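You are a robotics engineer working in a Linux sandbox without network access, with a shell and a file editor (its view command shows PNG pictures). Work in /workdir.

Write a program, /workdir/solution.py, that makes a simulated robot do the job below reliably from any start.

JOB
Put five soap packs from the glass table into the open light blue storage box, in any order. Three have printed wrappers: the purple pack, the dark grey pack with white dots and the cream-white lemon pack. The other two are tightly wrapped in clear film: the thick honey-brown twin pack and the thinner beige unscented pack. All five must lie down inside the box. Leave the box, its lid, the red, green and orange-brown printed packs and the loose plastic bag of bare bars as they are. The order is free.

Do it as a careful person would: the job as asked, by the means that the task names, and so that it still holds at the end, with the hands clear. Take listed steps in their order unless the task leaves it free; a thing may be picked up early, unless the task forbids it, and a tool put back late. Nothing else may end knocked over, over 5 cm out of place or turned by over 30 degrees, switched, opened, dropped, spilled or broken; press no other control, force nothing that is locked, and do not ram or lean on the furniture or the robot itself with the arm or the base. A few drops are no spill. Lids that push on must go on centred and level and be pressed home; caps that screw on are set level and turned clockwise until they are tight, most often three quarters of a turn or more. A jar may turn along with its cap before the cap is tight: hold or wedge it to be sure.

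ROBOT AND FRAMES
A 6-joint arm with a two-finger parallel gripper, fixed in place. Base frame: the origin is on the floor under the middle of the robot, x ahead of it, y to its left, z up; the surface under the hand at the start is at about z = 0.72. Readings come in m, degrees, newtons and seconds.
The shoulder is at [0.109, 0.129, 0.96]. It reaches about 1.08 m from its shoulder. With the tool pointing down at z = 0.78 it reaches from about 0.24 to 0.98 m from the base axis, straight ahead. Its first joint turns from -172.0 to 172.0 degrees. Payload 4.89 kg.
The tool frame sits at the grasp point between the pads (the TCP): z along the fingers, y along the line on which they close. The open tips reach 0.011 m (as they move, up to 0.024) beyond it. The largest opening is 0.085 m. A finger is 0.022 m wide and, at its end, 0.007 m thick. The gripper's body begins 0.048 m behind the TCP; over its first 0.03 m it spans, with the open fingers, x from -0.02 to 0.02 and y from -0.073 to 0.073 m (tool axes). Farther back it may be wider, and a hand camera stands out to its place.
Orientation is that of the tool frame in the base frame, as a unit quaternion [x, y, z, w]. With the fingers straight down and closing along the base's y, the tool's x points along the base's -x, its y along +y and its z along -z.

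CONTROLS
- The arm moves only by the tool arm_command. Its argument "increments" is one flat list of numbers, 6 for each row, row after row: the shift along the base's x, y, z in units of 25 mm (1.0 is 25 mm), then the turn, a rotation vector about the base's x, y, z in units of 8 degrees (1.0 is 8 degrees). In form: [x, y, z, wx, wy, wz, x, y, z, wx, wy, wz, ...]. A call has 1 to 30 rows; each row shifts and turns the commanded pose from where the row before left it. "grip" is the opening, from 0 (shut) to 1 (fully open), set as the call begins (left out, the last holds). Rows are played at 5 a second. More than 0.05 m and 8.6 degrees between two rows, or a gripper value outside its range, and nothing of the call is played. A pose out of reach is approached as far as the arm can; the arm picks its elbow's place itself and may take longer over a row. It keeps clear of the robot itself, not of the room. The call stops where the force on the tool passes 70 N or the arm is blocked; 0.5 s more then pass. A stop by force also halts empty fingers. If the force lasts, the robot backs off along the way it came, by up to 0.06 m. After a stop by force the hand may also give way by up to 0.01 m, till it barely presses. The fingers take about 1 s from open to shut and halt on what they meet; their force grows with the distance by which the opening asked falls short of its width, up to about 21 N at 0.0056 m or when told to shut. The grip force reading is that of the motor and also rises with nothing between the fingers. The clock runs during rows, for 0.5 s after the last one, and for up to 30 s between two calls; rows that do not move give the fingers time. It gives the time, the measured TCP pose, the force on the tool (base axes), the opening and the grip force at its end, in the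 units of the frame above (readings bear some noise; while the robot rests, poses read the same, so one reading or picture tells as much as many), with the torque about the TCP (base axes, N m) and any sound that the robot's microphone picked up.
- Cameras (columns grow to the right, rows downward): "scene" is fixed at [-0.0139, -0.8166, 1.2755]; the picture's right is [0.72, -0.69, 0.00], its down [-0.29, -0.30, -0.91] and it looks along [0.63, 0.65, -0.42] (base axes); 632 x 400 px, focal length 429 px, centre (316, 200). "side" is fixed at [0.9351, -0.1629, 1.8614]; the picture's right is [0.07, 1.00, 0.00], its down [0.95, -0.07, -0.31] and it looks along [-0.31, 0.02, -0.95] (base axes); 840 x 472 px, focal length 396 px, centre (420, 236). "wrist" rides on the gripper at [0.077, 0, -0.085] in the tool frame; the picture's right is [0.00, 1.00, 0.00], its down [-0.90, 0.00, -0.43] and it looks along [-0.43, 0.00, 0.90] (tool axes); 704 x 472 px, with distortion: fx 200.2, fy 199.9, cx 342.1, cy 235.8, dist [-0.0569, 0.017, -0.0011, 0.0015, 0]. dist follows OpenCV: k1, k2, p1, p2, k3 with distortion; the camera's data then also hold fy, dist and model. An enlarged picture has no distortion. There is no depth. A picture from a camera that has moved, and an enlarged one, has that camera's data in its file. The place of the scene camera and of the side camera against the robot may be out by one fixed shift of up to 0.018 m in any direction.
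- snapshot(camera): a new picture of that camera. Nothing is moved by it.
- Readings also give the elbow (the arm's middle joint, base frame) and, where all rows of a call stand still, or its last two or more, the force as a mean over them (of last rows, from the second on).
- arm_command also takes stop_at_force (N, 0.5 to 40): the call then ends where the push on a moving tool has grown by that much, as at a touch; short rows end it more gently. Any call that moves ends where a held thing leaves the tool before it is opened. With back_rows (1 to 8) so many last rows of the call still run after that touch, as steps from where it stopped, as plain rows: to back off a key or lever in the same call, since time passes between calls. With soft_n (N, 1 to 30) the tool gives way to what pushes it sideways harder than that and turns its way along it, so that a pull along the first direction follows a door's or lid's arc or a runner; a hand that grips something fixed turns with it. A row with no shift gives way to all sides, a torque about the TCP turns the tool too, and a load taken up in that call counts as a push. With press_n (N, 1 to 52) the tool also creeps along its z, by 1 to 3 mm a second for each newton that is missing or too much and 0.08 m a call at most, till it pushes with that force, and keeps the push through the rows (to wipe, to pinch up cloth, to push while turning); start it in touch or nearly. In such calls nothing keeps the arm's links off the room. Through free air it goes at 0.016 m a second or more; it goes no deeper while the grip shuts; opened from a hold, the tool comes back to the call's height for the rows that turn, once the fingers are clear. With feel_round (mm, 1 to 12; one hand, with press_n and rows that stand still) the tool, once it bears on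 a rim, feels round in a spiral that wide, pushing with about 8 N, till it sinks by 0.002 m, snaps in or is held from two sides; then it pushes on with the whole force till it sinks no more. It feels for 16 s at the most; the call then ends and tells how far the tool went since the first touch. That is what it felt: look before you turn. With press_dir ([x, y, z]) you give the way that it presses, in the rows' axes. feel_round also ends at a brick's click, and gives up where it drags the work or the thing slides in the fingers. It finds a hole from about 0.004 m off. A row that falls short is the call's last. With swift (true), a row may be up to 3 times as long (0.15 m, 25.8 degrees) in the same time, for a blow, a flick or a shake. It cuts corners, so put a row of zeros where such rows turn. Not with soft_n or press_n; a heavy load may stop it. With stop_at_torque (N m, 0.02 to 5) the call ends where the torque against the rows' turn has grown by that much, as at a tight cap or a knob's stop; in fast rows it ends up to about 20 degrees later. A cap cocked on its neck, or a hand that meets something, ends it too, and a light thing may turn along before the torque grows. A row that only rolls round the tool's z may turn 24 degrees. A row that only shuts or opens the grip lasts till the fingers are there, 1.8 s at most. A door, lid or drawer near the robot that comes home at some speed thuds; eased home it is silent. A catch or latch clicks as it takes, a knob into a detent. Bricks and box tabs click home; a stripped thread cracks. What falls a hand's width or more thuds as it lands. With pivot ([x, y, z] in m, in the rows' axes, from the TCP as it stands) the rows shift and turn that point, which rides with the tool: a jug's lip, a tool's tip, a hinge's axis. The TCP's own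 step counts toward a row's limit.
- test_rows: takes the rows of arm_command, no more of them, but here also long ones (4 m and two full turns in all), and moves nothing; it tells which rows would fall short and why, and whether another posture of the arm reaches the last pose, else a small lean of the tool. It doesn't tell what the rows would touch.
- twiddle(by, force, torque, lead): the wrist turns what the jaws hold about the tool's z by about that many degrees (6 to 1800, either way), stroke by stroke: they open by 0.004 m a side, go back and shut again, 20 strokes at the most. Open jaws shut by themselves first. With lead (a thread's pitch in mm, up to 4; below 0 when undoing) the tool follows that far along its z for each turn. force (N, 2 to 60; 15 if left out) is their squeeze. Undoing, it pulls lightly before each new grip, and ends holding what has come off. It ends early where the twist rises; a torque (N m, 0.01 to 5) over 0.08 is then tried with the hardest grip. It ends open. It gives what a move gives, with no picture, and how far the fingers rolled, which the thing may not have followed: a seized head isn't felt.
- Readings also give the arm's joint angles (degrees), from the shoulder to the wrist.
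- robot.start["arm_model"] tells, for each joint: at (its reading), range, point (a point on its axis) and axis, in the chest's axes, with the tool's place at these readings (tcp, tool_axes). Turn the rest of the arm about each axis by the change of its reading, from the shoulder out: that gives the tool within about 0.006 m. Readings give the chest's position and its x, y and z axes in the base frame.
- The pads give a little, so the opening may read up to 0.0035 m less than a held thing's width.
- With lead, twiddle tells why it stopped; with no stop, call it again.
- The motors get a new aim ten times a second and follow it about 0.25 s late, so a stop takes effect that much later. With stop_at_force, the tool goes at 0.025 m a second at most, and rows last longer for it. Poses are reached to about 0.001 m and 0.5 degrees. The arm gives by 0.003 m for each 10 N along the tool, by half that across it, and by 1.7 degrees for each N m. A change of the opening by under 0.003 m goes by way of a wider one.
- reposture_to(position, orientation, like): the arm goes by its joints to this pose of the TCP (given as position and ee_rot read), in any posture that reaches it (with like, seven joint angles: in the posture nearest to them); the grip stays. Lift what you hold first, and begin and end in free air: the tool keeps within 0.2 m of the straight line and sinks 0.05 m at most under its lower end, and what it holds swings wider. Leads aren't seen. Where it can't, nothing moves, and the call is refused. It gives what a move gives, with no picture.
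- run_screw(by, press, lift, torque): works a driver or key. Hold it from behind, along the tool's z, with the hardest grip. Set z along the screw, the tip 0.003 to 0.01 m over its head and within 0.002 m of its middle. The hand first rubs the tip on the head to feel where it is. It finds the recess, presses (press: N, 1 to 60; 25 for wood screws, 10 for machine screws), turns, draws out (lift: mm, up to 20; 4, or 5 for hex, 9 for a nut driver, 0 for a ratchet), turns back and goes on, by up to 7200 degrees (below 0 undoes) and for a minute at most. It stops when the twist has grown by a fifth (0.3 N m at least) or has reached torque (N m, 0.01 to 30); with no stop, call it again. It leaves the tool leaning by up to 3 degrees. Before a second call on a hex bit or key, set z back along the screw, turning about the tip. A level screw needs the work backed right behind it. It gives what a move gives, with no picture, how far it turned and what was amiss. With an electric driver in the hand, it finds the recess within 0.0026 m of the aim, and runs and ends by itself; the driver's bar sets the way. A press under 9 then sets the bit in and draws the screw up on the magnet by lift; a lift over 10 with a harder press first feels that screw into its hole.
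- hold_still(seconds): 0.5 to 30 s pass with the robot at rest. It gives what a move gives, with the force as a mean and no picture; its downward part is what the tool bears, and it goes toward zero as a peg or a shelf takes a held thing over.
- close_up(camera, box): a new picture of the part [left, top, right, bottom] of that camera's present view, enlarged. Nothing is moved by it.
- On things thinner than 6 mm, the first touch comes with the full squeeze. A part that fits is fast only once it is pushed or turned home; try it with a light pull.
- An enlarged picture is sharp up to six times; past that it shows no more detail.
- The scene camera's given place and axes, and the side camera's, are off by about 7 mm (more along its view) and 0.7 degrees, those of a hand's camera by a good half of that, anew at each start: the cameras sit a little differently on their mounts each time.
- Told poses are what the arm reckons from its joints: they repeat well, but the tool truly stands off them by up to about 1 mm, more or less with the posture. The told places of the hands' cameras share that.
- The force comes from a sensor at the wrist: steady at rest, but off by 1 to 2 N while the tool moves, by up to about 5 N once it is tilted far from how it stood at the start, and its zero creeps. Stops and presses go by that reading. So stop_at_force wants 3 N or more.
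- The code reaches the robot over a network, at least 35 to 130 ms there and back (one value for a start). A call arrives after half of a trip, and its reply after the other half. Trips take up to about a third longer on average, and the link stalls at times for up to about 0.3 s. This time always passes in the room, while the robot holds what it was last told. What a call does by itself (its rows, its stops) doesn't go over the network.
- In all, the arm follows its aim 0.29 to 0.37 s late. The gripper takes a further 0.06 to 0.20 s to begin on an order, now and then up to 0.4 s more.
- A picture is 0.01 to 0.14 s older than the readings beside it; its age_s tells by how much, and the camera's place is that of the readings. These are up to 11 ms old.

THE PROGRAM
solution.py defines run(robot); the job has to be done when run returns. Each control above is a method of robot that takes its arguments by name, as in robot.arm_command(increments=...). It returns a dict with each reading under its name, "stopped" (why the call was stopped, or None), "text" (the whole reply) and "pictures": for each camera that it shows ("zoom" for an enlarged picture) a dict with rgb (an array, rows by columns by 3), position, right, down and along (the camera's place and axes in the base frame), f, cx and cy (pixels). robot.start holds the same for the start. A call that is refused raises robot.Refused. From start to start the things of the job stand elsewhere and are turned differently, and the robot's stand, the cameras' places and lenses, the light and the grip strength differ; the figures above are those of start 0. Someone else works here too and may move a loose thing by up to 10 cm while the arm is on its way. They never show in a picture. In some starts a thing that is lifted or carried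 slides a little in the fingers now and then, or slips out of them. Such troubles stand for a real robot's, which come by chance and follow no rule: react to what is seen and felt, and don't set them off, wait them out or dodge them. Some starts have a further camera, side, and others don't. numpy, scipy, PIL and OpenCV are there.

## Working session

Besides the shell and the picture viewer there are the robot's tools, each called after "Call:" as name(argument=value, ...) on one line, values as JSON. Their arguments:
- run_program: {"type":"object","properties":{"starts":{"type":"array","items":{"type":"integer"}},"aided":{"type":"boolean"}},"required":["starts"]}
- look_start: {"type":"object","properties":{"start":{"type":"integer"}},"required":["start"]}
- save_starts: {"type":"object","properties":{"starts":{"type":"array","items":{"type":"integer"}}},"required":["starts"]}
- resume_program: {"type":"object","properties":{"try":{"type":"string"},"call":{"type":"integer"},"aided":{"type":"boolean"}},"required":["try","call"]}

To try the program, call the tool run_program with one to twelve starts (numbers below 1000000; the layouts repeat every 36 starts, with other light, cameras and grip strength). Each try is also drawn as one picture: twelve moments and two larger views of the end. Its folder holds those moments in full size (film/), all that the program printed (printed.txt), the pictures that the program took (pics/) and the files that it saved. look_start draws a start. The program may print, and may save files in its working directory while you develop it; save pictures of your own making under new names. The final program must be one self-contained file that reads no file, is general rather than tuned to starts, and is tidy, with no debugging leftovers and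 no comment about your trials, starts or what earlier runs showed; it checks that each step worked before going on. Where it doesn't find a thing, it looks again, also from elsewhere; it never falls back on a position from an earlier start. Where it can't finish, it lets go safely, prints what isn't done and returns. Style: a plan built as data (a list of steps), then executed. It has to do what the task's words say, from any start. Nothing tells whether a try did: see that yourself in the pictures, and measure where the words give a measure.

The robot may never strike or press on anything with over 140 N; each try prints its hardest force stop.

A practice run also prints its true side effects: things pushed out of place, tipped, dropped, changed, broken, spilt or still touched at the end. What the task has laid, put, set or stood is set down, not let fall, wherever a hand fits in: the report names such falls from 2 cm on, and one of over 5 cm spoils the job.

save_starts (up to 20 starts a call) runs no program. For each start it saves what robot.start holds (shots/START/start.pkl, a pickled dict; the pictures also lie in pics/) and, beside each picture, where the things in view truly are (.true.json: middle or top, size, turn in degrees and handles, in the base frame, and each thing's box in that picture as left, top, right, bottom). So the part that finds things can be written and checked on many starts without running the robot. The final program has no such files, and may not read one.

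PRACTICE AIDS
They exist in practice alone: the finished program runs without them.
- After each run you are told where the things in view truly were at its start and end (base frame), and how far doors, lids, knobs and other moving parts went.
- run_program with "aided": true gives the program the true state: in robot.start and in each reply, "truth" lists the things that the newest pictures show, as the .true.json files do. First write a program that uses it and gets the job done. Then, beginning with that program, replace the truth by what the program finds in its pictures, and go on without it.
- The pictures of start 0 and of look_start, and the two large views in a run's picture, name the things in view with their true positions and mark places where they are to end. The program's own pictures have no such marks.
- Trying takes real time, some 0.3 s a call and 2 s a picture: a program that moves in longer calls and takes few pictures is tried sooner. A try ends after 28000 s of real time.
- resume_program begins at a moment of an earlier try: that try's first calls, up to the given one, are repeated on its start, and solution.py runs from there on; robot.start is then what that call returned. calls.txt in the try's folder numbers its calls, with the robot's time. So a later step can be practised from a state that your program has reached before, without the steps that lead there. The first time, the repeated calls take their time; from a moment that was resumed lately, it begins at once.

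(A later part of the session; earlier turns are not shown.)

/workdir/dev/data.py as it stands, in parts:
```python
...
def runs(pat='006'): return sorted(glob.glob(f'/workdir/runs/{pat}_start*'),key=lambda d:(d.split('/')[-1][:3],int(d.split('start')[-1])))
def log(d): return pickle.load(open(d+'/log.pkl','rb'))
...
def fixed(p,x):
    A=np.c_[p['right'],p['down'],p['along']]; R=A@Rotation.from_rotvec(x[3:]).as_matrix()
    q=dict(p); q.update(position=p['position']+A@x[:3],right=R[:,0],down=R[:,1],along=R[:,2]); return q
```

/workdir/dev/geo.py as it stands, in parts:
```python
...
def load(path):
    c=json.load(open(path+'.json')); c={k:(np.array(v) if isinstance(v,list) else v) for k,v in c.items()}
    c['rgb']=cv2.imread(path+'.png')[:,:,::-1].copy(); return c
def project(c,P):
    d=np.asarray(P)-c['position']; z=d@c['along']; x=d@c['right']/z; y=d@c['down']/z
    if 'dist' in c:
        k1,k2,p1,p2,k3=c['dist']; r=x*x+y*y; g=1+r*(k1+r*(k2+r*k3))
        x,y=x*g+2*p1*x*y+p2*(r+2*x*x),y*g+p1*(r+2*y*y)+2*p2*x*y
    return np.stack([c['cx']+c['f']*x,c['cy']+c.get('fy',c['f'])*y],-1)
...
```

View /workdir/dev/a.png

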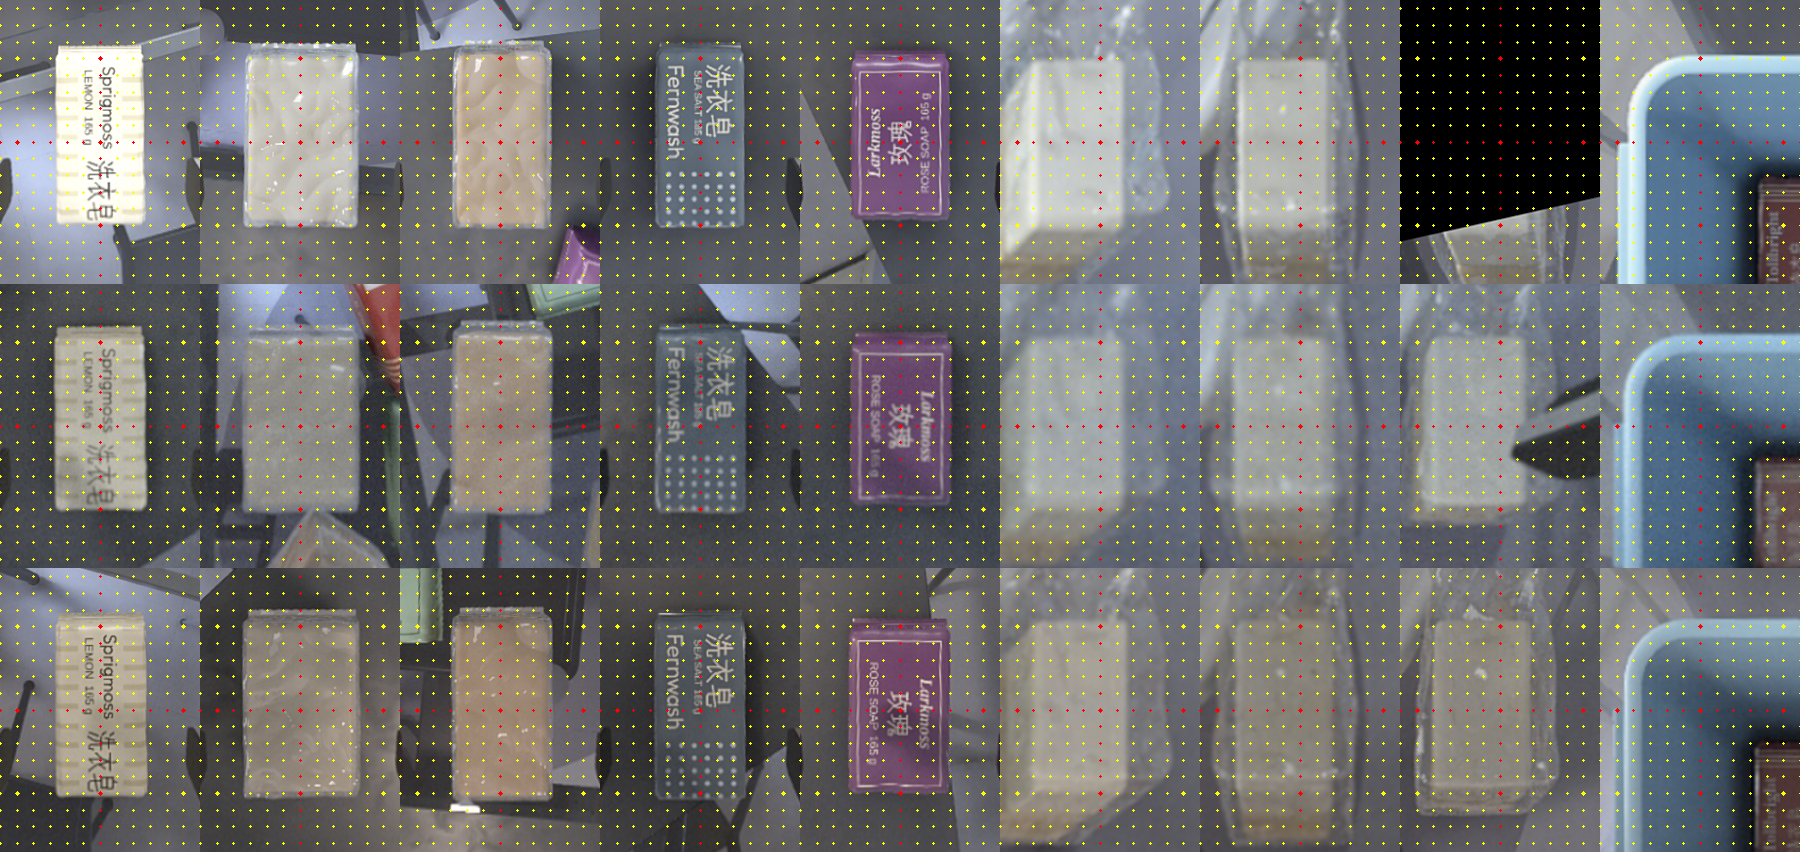

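```bash
cd /workdir; ls; ls dev runs; cat dev/aided.py
```

```text
dev
pics
runs
shots
solution.py
start0
dev:
a.png
aided.py
b.png
cal.pkl
cal.py
data.py
geo.py
m1.png
m2.png
m3.png
mont.py
reach.py
rows.pkl
sheet.py
truth.py

runs:
003_start0
004_start23
005_start0
005_start10
005_start14
005_start23
005_start4
005_start5
006_start37
006_start38
006_start39
006_start42
006_start43
006_start44
006_start45
006_start47
006_start48
006_start49
006_start51
006_start52
import numpy as np, pickle
from collections import namedtuple
from scipy.spatial.transform import Rotation

OUT=[]
def print(*a): OUT.append(' '.join(str(x) for x in a))
TABLE=0.72; RIM=0.87; FLOOR=0.723
SIZES=dict(lemon=(.115,.056,.030),beige=(.119,.072,.034),twin=(.123,.062,.062),grey=(.119,.056,.032),purple=(.109,.062,.029))
FLIP=np.diag([1.,-1.,-1.])
def turn(az,pitch=0.,roll=0.): return Rotation.from_euler('ZXY',[az,roll,-pitch],degrees=True).as_matrix()
def wrap(a,period=360.): return (a+period/2)%period-period/2
class Pose(namedtuple('Pose','p az pitch roll')):
    @property
    def R(self): return turn(self.az,self.pitch,self.roll)@FLIP
    def shifted(self,d): return self._replace(p=self.p+d)
def up(h): return np.array([0,0,h])
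def tip(w): return 0.011+0.010*np.sqrt(max(0,1-(w/0.085)**2))
class Arm:
    def __init__(s,robot):
        s.robot=robot; s.state=robot.start; s.log=[]
        s.base=np.array([0.06,0,0.96])
    @property
    def pose(s):
        az,roll,pitch=Rotation.from_matrix(Rotation.from_quat(s.state['ee_rot']).as_matrix()@FLIP).as_euler('ZXY',degrees=True)
        return Pose(np.array(s.state['position']),az,-pitch,roll)
    def posture(s,pose):
        R=pose.R; a=R[:,2]; w=pose.p-0.242*a-s.base
        j1=np.arctan2(w[1],w[0])-np.arcsin(min(1,0.134/np.hypot(w[0],w[1])))
        n=np.array([-np.sin(j1),np.cos(j1),0]); d=np.cross(a,n); d/=np.linalg.norm(d)
        j6=np.arctan2(np.cross(-d,R[:,0])@a,-d@R[:,0])
        w1=w-0.1*d-0.134*n
        return np.linalg.norm(w1),np.degrees(j1),np.degrees(j6)
    def unwound(s,pose):
        _,j1,j6=s.posture(pose); g=j1+180-j6
        return g+wrap(pose.az-g)
    def play(s,poses,**kw):
        rows=[]; last=s.pose
        for q in poses:
            rows.append(np.r_[(q.p-last.p)/0.025,Rotation.from_matrix(q.R@last.R.T).as_rotvec(degrees=True)/8]); last=q
        for i in range(0,len(rows),30):
            s.state=s.robot.arm_command(increments=np.ravel(rows[i:i+30]).tolist(),**kw)
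            r=s.state
            print('  mv t=%.1f err'%r['time'],np.round((np.array(r['position'])-poses[min(i+29,len(poses)-1)].p)*1000,1),'F',r['ft_force'],'w',r['grip_width'],r['grip_force'],'j',r['joint angles'][3],r['joint angles'][6],r['stopped'],{k:v for k,v in r.items() if k not in s.robot.start and k not in('truth',"joints allow a turn about the tool's z of")})
            if s.state['stopped']: return False
        return True
    def move(s,goal,step=0.04,swing=7.,arc=False,**kw):
        a=s.pose
        def coords(q):
            d=q.p-s.base
            xy=[np.hypot(d[0],d[1]),np.arctan2(d[1],d[0])] if arc else q.p[:2]
            return np.r_[xy,q.p[2],s.unwound(q),q.pitch,q.roll]
        c0,c1=coords(a),coords(goal)
        def at(t):
            c=c0+(c1-c0)*t
            xy=s.base[:2]+c[0]*np.array([np.cos(c[1]),np.sin(c[1])]) if arc else c[:2]
            q=Pose(np.r_[xy,c[2]],*c[3:])
            out=np.r_[xy-s.base[:2],0]; out/=np.linalg.norm(out)
            for _ in range(3):
                q=q.shifted(-out*max(0,s.posture(q)[0]-0.813))
            return q
        n=1
        while True:
            t=np.linspace(0,1,n+1); t=0.5*t+0.5*(1-np.cos(np.pi*t))/2
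            P=[at(x) for x in t]
            if all(np.linalg.norm(u.p-v.p)<=step and np.degrees(Rotation.from_matrix(u.R@v.R.T).magnitude())<=swing for u,v in zip(P,P[1:])): break
            n+=1+n//8
        return s.play(P[1:]+[P[-1]],**kw)
    def feel(s,dist,step=0.003,force=4.):
        a=s.pose; n=int(np.ceil(dist/step))
        return not s.play([a.shifted(up(-dist*(i+1)/n)) for i in range(n)],stop_at_force=force)
    def grip(s,w,rows=3):
        s.play([s.pose]*rows,grip=float(np.clip(w/0.085,0,1)))
    def snap(s,tag,box=None):
        r=s.robot.snapshot(camera='wrist') if box is None else s.robot.close_up(camera='wrist',box=box)
        s.log.append(dict(tag=tag,state={k:v for k,v in s.state.items() if k not in('pictures','text')},pic=list(r['pictures'].values())[0],truth=r.get('truth')))
        return r
def hand(w):
    h=w/2; t0=tip(w); P=[]
    def seg(a,b,n=4): P.extend(np.linspace(a,b,n))
    for s in (1,-1):
        for t in (1,-1):
            seg((t*.011,s*(h+.007),t0),(t*.011,s*(h+.0105),t0-.007),2)
            seg((t*.011,s*(h+.0105),t0-.007),(t*.011,s*(h+.012),t0-.038),4)
            seg((t*.0135,s*(h+.029),t0-.043),(t*.0135,s*.067,-.085))
        seg((-.052,s*.016,-.077),(-.052,s*.016,-.112),6)
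        seg((.066,s*.013,-.074),(.089,s*.013,-.083),3); seg((.089,s*.013,-.083),(.095,s*.013,-.105),4)
    for a in np.linspace(0,2*np.pi,12,endpoint=False): seg((.038*np.cos(a),.038*np.sin(a),-.085),(.039*np.cos(a),.039*np.sin(a),-.17),9)
    return np.array(P)
def wall(P):
    k=np.maximum(RIM-P[...,2],0)*0.02/0.147; r=0.028
    q=np.abs(P[...,:2])-np.stack([0.084-k-r,0.134-k-r],-1)
    d=-(np.linalg.norm(np.maximum(q,0),axis=-1)+np.minimum(q.max(-1),0)-r)
    return np.where(P[...,2]>RIM,np.hypot(np.maximum(d,0),P[...,2]-RIM),d)
CORN=np.array([[i,j,k] for i in(-1,1) for j in(-1,1) for k in(-1,1)])/2
def plan_place(arm,box,baz,size,y,zb,bite):
    size=np.array(size); H=hand(size[1]+0.006); best=None; B=turn(baz)
    for pitch in range(0,27,2):
      for roll in range(-20,21,2):
        Rp=turn(0,0,roll); R=turn(0,pitch,roll)@FLIP; C=CORN*size*[.97,1,1]@Rp.T
        for x in (-.004,0,.004,.008):
            c=np.array([x,y,zb-C[:,2].min()])
            p=c+Rp@up(size[2]/2-bite)-tip(size[1])*R[:,2]
            ch=wall(H@R.T+p).min(); cp=wall(C+c).min()
            q=Pose(B@p+[*box,0],baz,pitch,roll); st,_,j6=arm.posture(q)
            cost=-min(ch,cp+.004,.011)+5*max(0,st-.810)+3e-4*abs(roll)+2e-5*abs(pitch-8)+.05*abs(x)+max(0,abs(j6)-170)
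            if best is None or cost<best[0]: best=(cost,q,ch,cp,st,x)
    print(' place',best)
    return best[1]
def run(robot):
    arm=Arm(robot); T=robot.start['truth']
    b=[t for t in T if t['name']=='storage box'][0]; box=np.array(b['centre'][:2]); baz=b['yaw']+90
    def find(T,name):
        l=[t for t in T if tuple(t.get('size',()))==SIZES[name]]
        if name=='purple': l=[t for t in l if np.linalg.norm(np.array(t['centre'][:2])-box)>0.26 or len(l)==1]
        return l[0] if l else None
    known={n:find(T,n) for n in SIZES}
    def refresh(r):
        for n in SIZES:
            l=[t for t in r['truth'] if tuple(t.get('size',()))==SIZES[n] and (n!='purple' or np.linalg.norm(np.array(t['centre'][:2])-box-turn(baz)[:2,:2]@[-.2374,.028])>0.02)]
            if l: known[n]=l[0]
    def polar(r,b,z): return np.r_[arm.base[:2]+r*np.array([np.cos(np.radians(b)),np.sin(np.radians(b))]),z]
    try:
        arm.log.append(dict(tag='start',state={k:v for k,v in arm.state.items() if k not in('pictures','text')},pic=robot.start['pictures']['wrist'],truth=T))
        arm.move(Pose(polar(.5,0,1.15),25,40,0),arc=True,step=.048,swing=8.4); arm.snap('overview')
        arm.move(Pose(np.r_[box,1.0]+turn(baz)@[-.08,0,0],baz,25,0),arc=True,step=.048,swing=8.4); arm.snap('box')
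        b0=np.degrees(np.arctan2(box[1],box[0]-.06))
        for r,be,z,az,pitch in ((.48,-5,1.08,30,30),(.6,-42,1.08,90,25),(.68,-5,1.1,180,25),(.58,28,1.08,260,25)):
            arm.move(Pose(polar(r,be+b0,z),be+b0+az,pitch,0),arc=True,step=.048,swing=8.4); refresh(arm.snap('survey'))
        for name,y,zb,bite in (('lemon',0,FLOOR,.019),('beige',-.028,.758,.025),('twin',.06,.758,.03),('grey',-.026,.79,.024),('purple',.056,.82,.022)):
            size=SIZES[name]; print(name)
            place=plan_place(arm,box,baz,size,y,zb,bite)
            def grasp_pose():
                t=known[name]; opts=[]
                for az in (t['yaw'],t['yaw']+180):
                    for dp in (0,-3,-6,-9):
                      for da in (0,-4,4):
                        pitch=place.pitch+dp; R=turn(az+da,pitch)@FLIP
                        q=Pose(np.array(t['centre'])+up(size[2]/2-bite)-tip(size[1])*R[:,2],az+da,pitch,0)
                        st,_,j6=arm.posture(q); st2=arm.posture(q.shifted(up(.1)))[0]
                        opts.append((1000*max(0,st2-.808)+1000*max(0,.25-st)+10*max(0,abs(j6)-170)+abs(dp)+abs(da)+abs(j6-135)/200,q))
                return min(opts,key=lambda o:o[0])[1]
            for attempt in range(9):
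                g=grasp_pose(); opening=min(.085,size[1]+.022)
                c=np.r_[known[name]['centre'][:2],0.92]
                for side in (-.075,.075):
                    arm.move(Pose(c+turn(g.az)@[-.055,side,0],g.az,20,0),arc=True,step=.048,swing=8.4,grip=1.)
                    refresh(arm.snap('high '+name))
                g=grasp_pose(); print('  truth',known[name])
                arm.move(g.shifted(up(bite+.03)),grip=opening/.085)
                refresh(arm.snap('low '+name)); g2=grasp_pose()
                if np.linalg.norm(g2.p-g.p)>.002: print('MOVED',g2.p-g.p); g=g2; arm.move(g.shifted(up(bite+.03))); refresh(arm.snap('low '+name))
                arm.feel(bite+.03,step=.005)
                arm.grip(0,1)
                if not arm.move(g._replace(p=np.r_[g.p[:2],g.p[2]+.17]),step=.03):
                    arm.grip(.085); refresh(arm.snap('lost '+name)); print('LOST lift',known[name]); continue
                hover=place._replace(p=np.r_[place.p[:2],g.p[2]+.175],pitch=place.pitch)
                if not arm.move(hover,arc=True):
                    arm.grip(.085); refresh(arm.snap('lost '+name)); print('LOST carry',known[name]); continue
                refresh(arm.snap('over '+name)); print('  truth',known[name])
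                break
            arm.move(place.shifted(up(.03)),step=.015,stop_at_force=6) if name=='lemon' else arm.move(place.shifted(up(.03)),step=.015)
            arm.feel(.036,step=.0025)
            print('  down by',arm.pose.p-place.p)
            arm.grip(arm.state['grip_width']+.008,3)
            arm.move(hover,step=.02)
            arm.move(Pose(np.r_[box,0.97]+turn(baz)@[-.05,0,0],baz,25,0),grip=1.); refresh(arm.snap('after '+name)); print('  truth',known[name])
    finally:
        pickle.dump(arm.log,open('log.pkl','wb')); open('trace.txt','w').write('\n'.join(OUT))
```

```bash
cd /workdir/dev; cat data.py cal.py geo.py sheet.py
```

```text
import pickle,glob,numpy as np
SIZES=dict(lemon=(.115,.056,.030),beige=(.119,.072,.034),twin=(.123,.062,.062),grey=(.119,.056,.032),purple=(.109,.062,.029))
def runs(pat='006'): return sorted(glob.glob(f'/workdir/runs/{pat}_start*'),key=lambda d:(d.split('/')[-1][:3],int(d.split('start')[-1])))
def log(d): return pickle.load(open(d+'/log.pkl','rb'))
def boxof(L):
    for e in L:
        for t in e['truth'] or []:
            if t['name']=='storage box': return np.array(t['centre'][:2]),t['yaw']+90
def rot(a): a=np.radians(a); return np.array([[np.cos(a),-np.sin(a)],[np.sin(a),np.cos(a)]])
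# distractors in the frame of the layout with the box at (0.903,-0.18), az 25
OTH=dict(red1=((.648,-.138),-66,(.115,.058,.035)),green=((.729,-.084),-77,(.123,.06,.044)),mint=((.676,-.255),-86,(.109,.062,.029)),red2=((.745,-.225),-89,(.115,.058,.035)),orange=((.755,-.355),-100,(.115,.058,.04)))
def others(box,baz):
    return {k:dict(centre=[*(box+rot(baz-25)@(np.array(p)-[.903,-.18])),.72+s[2]/2],yaw=y+baz-25,size=s,tilt=0) for k,(p,y,s) in OTH.items()}
def named(truth,box,baz):
    out={}; mint=np.array(others(box,baz)['mint']['centre'][:2])
    for t in truth:
        for n,s in SIZES.items():
            if tuple(t.get('size',()))==s and (n!='purple' or np.linalg.norm(t['centre'][:2]-mint)>.015): out[n]=t
    return out
from scipy.spatial.transform import Rotation
def fixed(p,x):
    A=np.c_[p['right'],p['down'],p['along']]; R=A@Rotation.from_rotvec(x[3:]).as_matrix()
    q=dict(p); q.update(position=p['position']+A@x[:3],right=R[:,0],down=R[:,1],along=R[:,2]); return q
import numpy as np, cv2, time
from scipy.spatial.transform import Rotation
from scipy.optimize import least_squares
from data import *
def rays(p,uv):
    K=np.array([[p['f'],0,p['cx']-.5],[0,p['fy'],p['cy']-.5],[0,0,1]])
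    n=cv2.undistortPointsIter(np.float64(uv)[:,None],K,np.array(p['dist'],float),None,None,(3,20,1e-6))[:,0]
    r=np.c_[n,np.ones(len(n))]; return r/np.linalg.norm(r,axis=1,keepdims=True)
def calibrate(pics,verbose=True):
    sift=cv2.SIFT_create(1500,contrastThreshold=0.015,enable_precise_upscale=True); F=[]
    for p in pics:
        g=cv2.cvtColor(p['rgb'],cv2.COLOR_RGB2GRAY)
        m=np.full(g.shape,255,np.uint8)
        cv2.fillPoly(m,[np.int32([[0,420],[150,305],[215,290],[245,250],[290,250],[285,340],[400,340],[400,250],[445,250],[470,290],[540,305],[704,420],[704,472],[0,472]])],0)
        k,d=sift.detectAndCompute(g,m); d=np.sqrt(d/d.sum(1,keepdims=True))
        F.append((rays(p,[x.pt for x in k]),d,np.array([x.size for x in k])))
    A=np.array([np.c_[p['right'],p['down'],p['along']] for p in pics]); O=np.array([p['position'] for p in pics])
    I,J,RA,RB,W=[],[],[],[],[]
    for i in range(len(pics)):
        for j in range(i):
            if np.linalg.norm(O[i]-O[j])<.05: continue
            m=cv2.BFMatcher().knnMatch(F[i][1],F[j][1],k=2)
            for a,b in m:
                if a.distance<.8*b.distance:
                    I.append(i);J.append(j);RA.append(F[i][0][a.queryIdx]);RB.append(F[j][0][a.trainIdx]);W.append(1+.15*(F[i][2][a.queryIdx]+F[j][2][a.trainIdx])/2)
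    I,J,RA,RB,W=map(np.array,(I,J,RA,RB,W))
    def miss(x,full=False):
        R=A@Rotation.from_rotvec(x[3:]).as_matrix(); o=O+A@x[:3]
        a=np.einsum('nij,nj->ni',R[I],RA); b=np.einsum('nij,nj->ni',R[J],RB); t=o[J]-o[I]
        e=np.einsum('ni,ni->n',np.cross(a,b),t)/np.sqrt((np.cross(a,t)**2).sum(1)+(np.cross(b,t)**2).sum(1))
        return e
    keep=np.abs(miss(np.zeros(6)))<.035
    I,J,RA,RB,W=I[keep],J[keep],RA[keep],RB[keep],W[keep]
    x=np.zeros(6); S=np.r_[.004,.004,.009,[.006]*3]
    for s in (.008,.003,.0012):
        for _ in range(5):
            w=1/np.sqrt(1+(miss(x)/s/W)**2)**2
            r=least_squares(lambda x:np.r_[w*miss(x)/.002/W,x/S],x,x_scale=S); x=r.x
    sd=np.sqrt(np.diag(np.linalg.inv(r.jac.T@r.jac)))
    if verbose: print(len(keep),keep.sum(),(np.abs(miss(x))<.003).sum(),'mm',np.round(x[:3]*1000,1),'deg',np.round(np.degrees(x[3:]),2),'sd',np.round(sd[:3]*1000,1),np.round(np.degrees(sd[3:]),2),'med px %.2f'%(200*np.median(np.abs(miss(x)))))
    return x
if __name__=='__main__':
    C={}
    for d in runs():
        L=log(d); t=time.time()
        C[d]=calibrate([e['pic'] for e in L[:7]])
        hi=[e['pic'] for e in L if e['tag'].startswith(('high','low','after'))][:22]
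        print('   all',end=' '); calibrate([e['pic'] for e in L[:7]]+hi[::2])
    pickle.dump(C,open('/workdir/dev/cal.pkl','wb'))
import numpy as np, cv2, json, pickle
from scipy.spatial.transform import Rotation as Rot
def load(path):
    c=json.load(open(path+'.json')); c={k:(np.array(v) if isinstance(v,list) else v) for k,v in c.items()}
    c['rgb']=cv2.imread(path+'.png')[:,:,::-1].copy(); return c
def project(c,P):
    d=np.asarray(P)-c['position']; z=d@c['along']; x=d@c['right']/z; y=d@c['down']/z
    if 'dist' in c:
        k1,k2,p1,p2,k3=c['dist']; r=x*x+y*y; g=1+r*(k1+r*(k2+r*k3))
        x,y=x*g+2*p1*x*y+p2*(r+2*x*x),y*g+p1*(r+2*y*y)+2*p2*x*y
    return np.stack([c['cx']+c['f']*x,c['cy']+c.get('fy',c['f'])*y],-1)
def plane(c,o,a,b,ra,rb,s,grid=0.01,gain=1):
    A,B=np.meshgrid(np.arange(ra[0],ra[1],s),np.arange(rb[0],rb[1],s))
    uv=project(c,o+A[...,None]*a+B[...,None]*b).astype(np.float32)-0.5
    im=cv2.remap(c['rgb'],uv[...,0],uv[...,1],cv2.INTER_CUBIC)[:,:,::-1].copy()
    if gain!=1: im=(255*(im/255.)**gain).astype(np.uint8)
    if grid:
        for k in range(-40,41):
            for j in range(-40,41):
                cv2.circle(im,(int(round((k*grid-ra[0])/s)),int(round((j*grid-rb[0])/s))),2 if (k%5==0 and j%5==0) else 1,(0,0,255) if k==0 or j==0 else (0,255,255),-1)
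    return im
import pickle,sys,cv2,numpy as np
# sheet.py out cols scale run:tagprefix ...
out,cols,sc=sys.argv[1],int(sys.argv[2]),float(sys.argv[3]); ims=[]
for a in sys.argv[4:]:
    run,*tags=a.split(':')
    import glob
    d=glob.glob(f'/workdir/runs/{run}_*')[0]
    for i,e in enumerate(pickle.load(open(d+'/log.pkl','rb'))):
        if any(e['tag'].startswith(t) or t==str(i) for t in tags):
            im=cv2.resize(e['pic']['rgb'][:,:,::-1],(int(704*sc),int(472*sc)),interpolation=cv2.INTER_AREA)
            cv2.putText(im,f"{run} {i} {e['tag']}",(5,16),0,0.5,(0,255,255),1); ims.append(im)
while len(ims)%cols: ims.append(ims[0]*0)
cv2.imwrite(out,np.vstack([np.hstack(ims[i:i+cols]) for i in range(0,len(ims),cols)]))
```

```bash
cd /workdir; python dev/sheet.py dev/a.png 3 0.9 006_start37:0:1:2:3:4:5:6:7:9 2>&1 || true; sed -i "s#runs/{run}_\*#runs/{run}*#" dev/sheet.py; python dev/sheet.py dev/a.png 3 0.9 006_start37:0:1:2:3:4:5:6:7:9
```

```text
Traceback (most recent call last):
  File "/workdir/dev/sheet.py", line 7, in <module>
    d=glob.glob(f'/workdir/runs/{run}_*')[0]
      ~~~~~~~~~~~~~~~~~~~~~~~~~~~~~~~~~~~^^^
IndexError: list index out of range
```

View /workdir/dev/a.png

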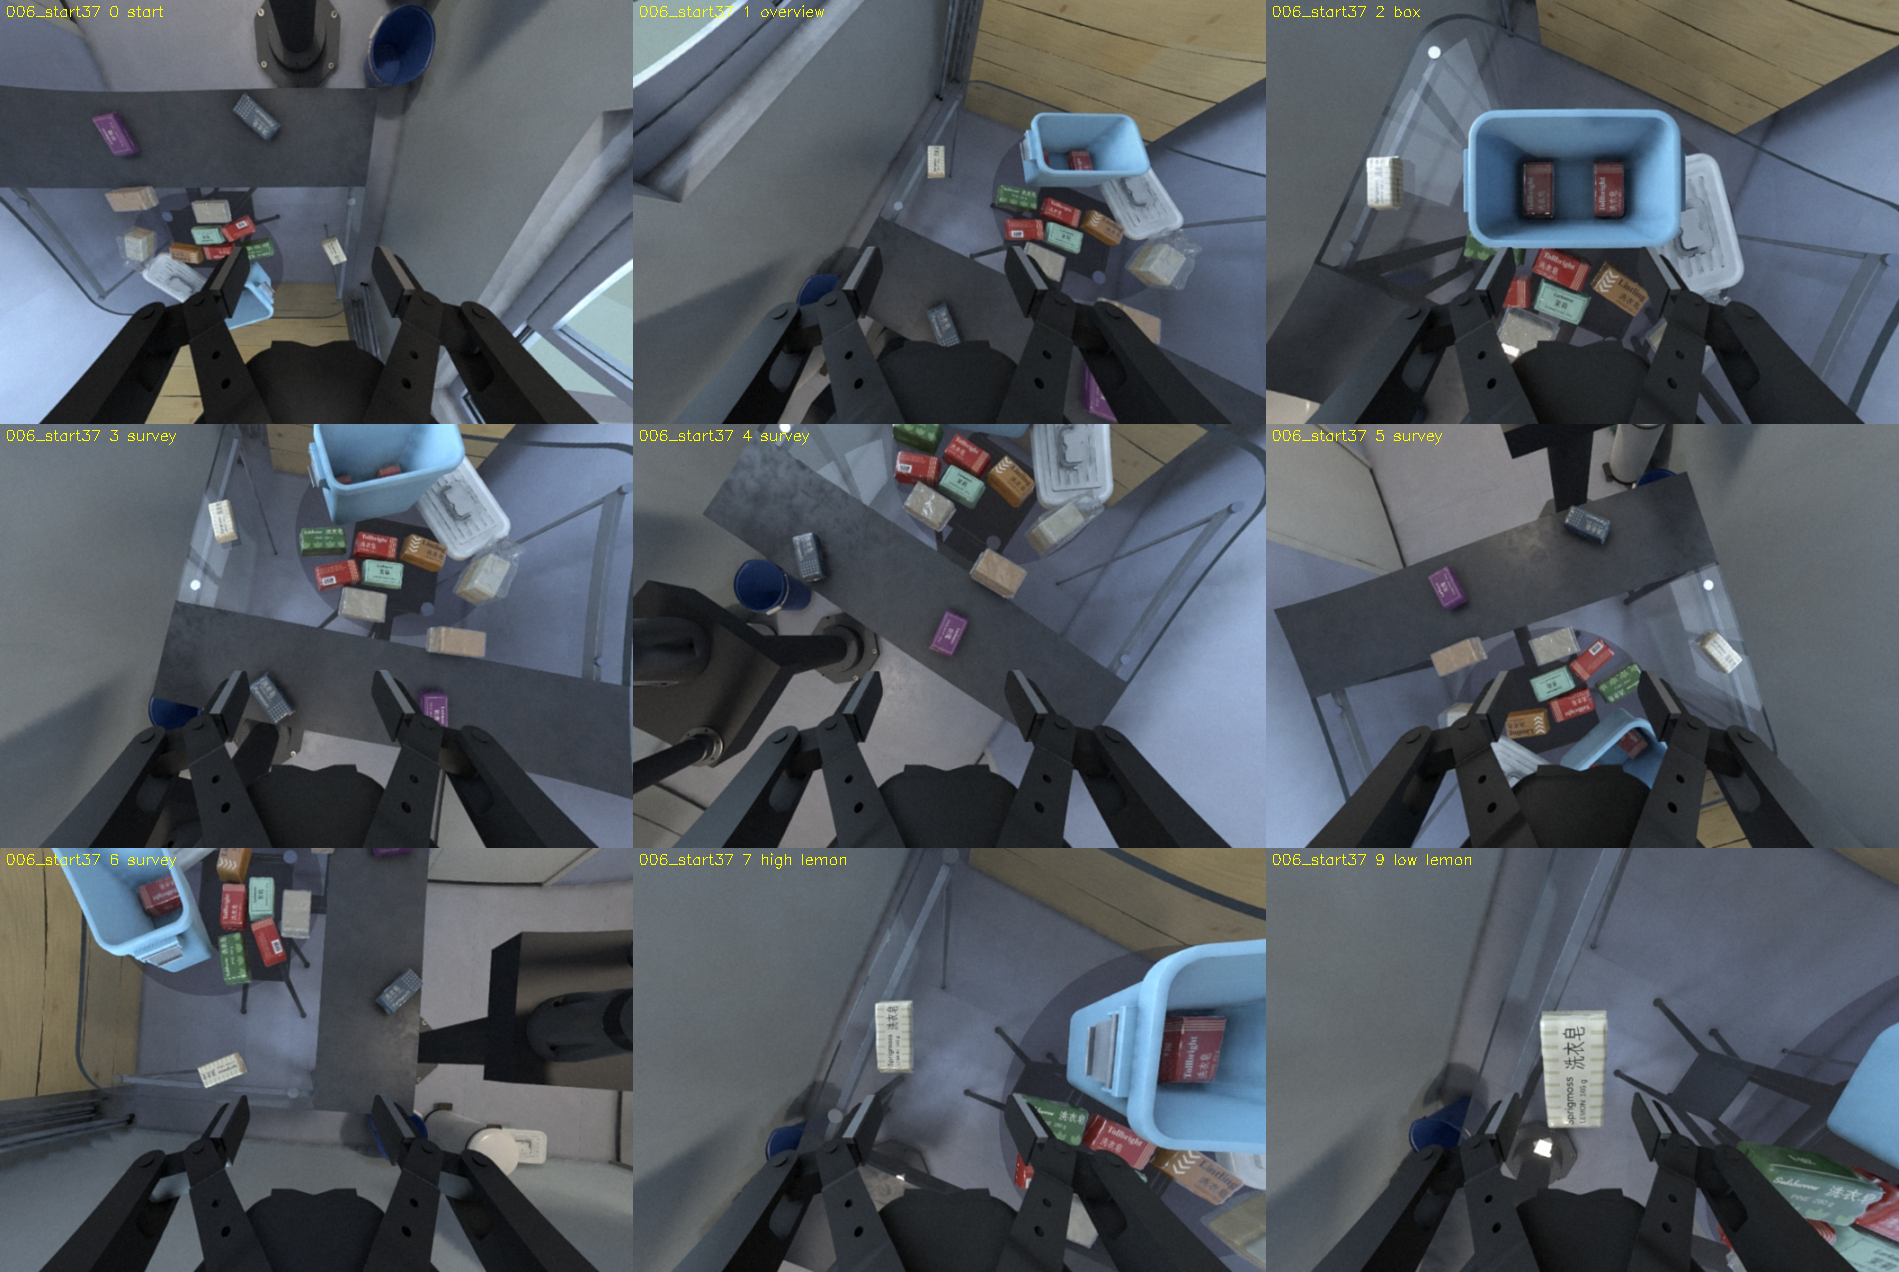

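```bash
cd /workdir/dev; cat > mos.py <<'E'
import numpy as np, cv2, pickle, sys
from data import *; from geo import project
C=pickle.load(open('cal.pkl','rb'))
HAND=np.int32([[0,420],[150,305],[215,290],[245,250],[290,250],[285,340],[400,340],[400,250],[445,250],[470,290],[540,305],[704,420],[704,472],[0,472]])
ims=[]
for d in runs()[int(sys.argv[1]):int(sys.argv[1])+6]:
    L=log(d); X,Y=np.meshgrid(np.arange(1.1,.2,-.002),np.arange(.4,-.85,-.002),indexing='ij'); P=np.dstack([X,Y,X*0+.752])
    S=0;W=1e-6
    for e in L[:7]:
        p=fixed(e['pic'],C[d]); uv=project(p,P).astype(np.float32)-.5
        m=np.ones(p['rgb'].shape[:2],np.float32); cv2.fillPoly(m,[HAND],0)
        D=P-p['position']; r=np.linalg.norm(D,axis=-1)
        w=cv2.remap(m,uv[...,0],uv[...,1],1)*((D@p['along'])/r>.45)*(-D[...,2]/r)**4/r**2
        S=S+w[...,None]*cv2.remap(p['rgb'],uv[...,0],uv[...,1],1); W=W+w
    ims.append(np.uint8(S/W[...,None])[:,:,::-1])
cv2.imwrite('a.png',np.vstack([np.hstack(ims[:3]),np.hstack(ims[3:])]))
E
python mos.py 0
```

```text
(no output)
```

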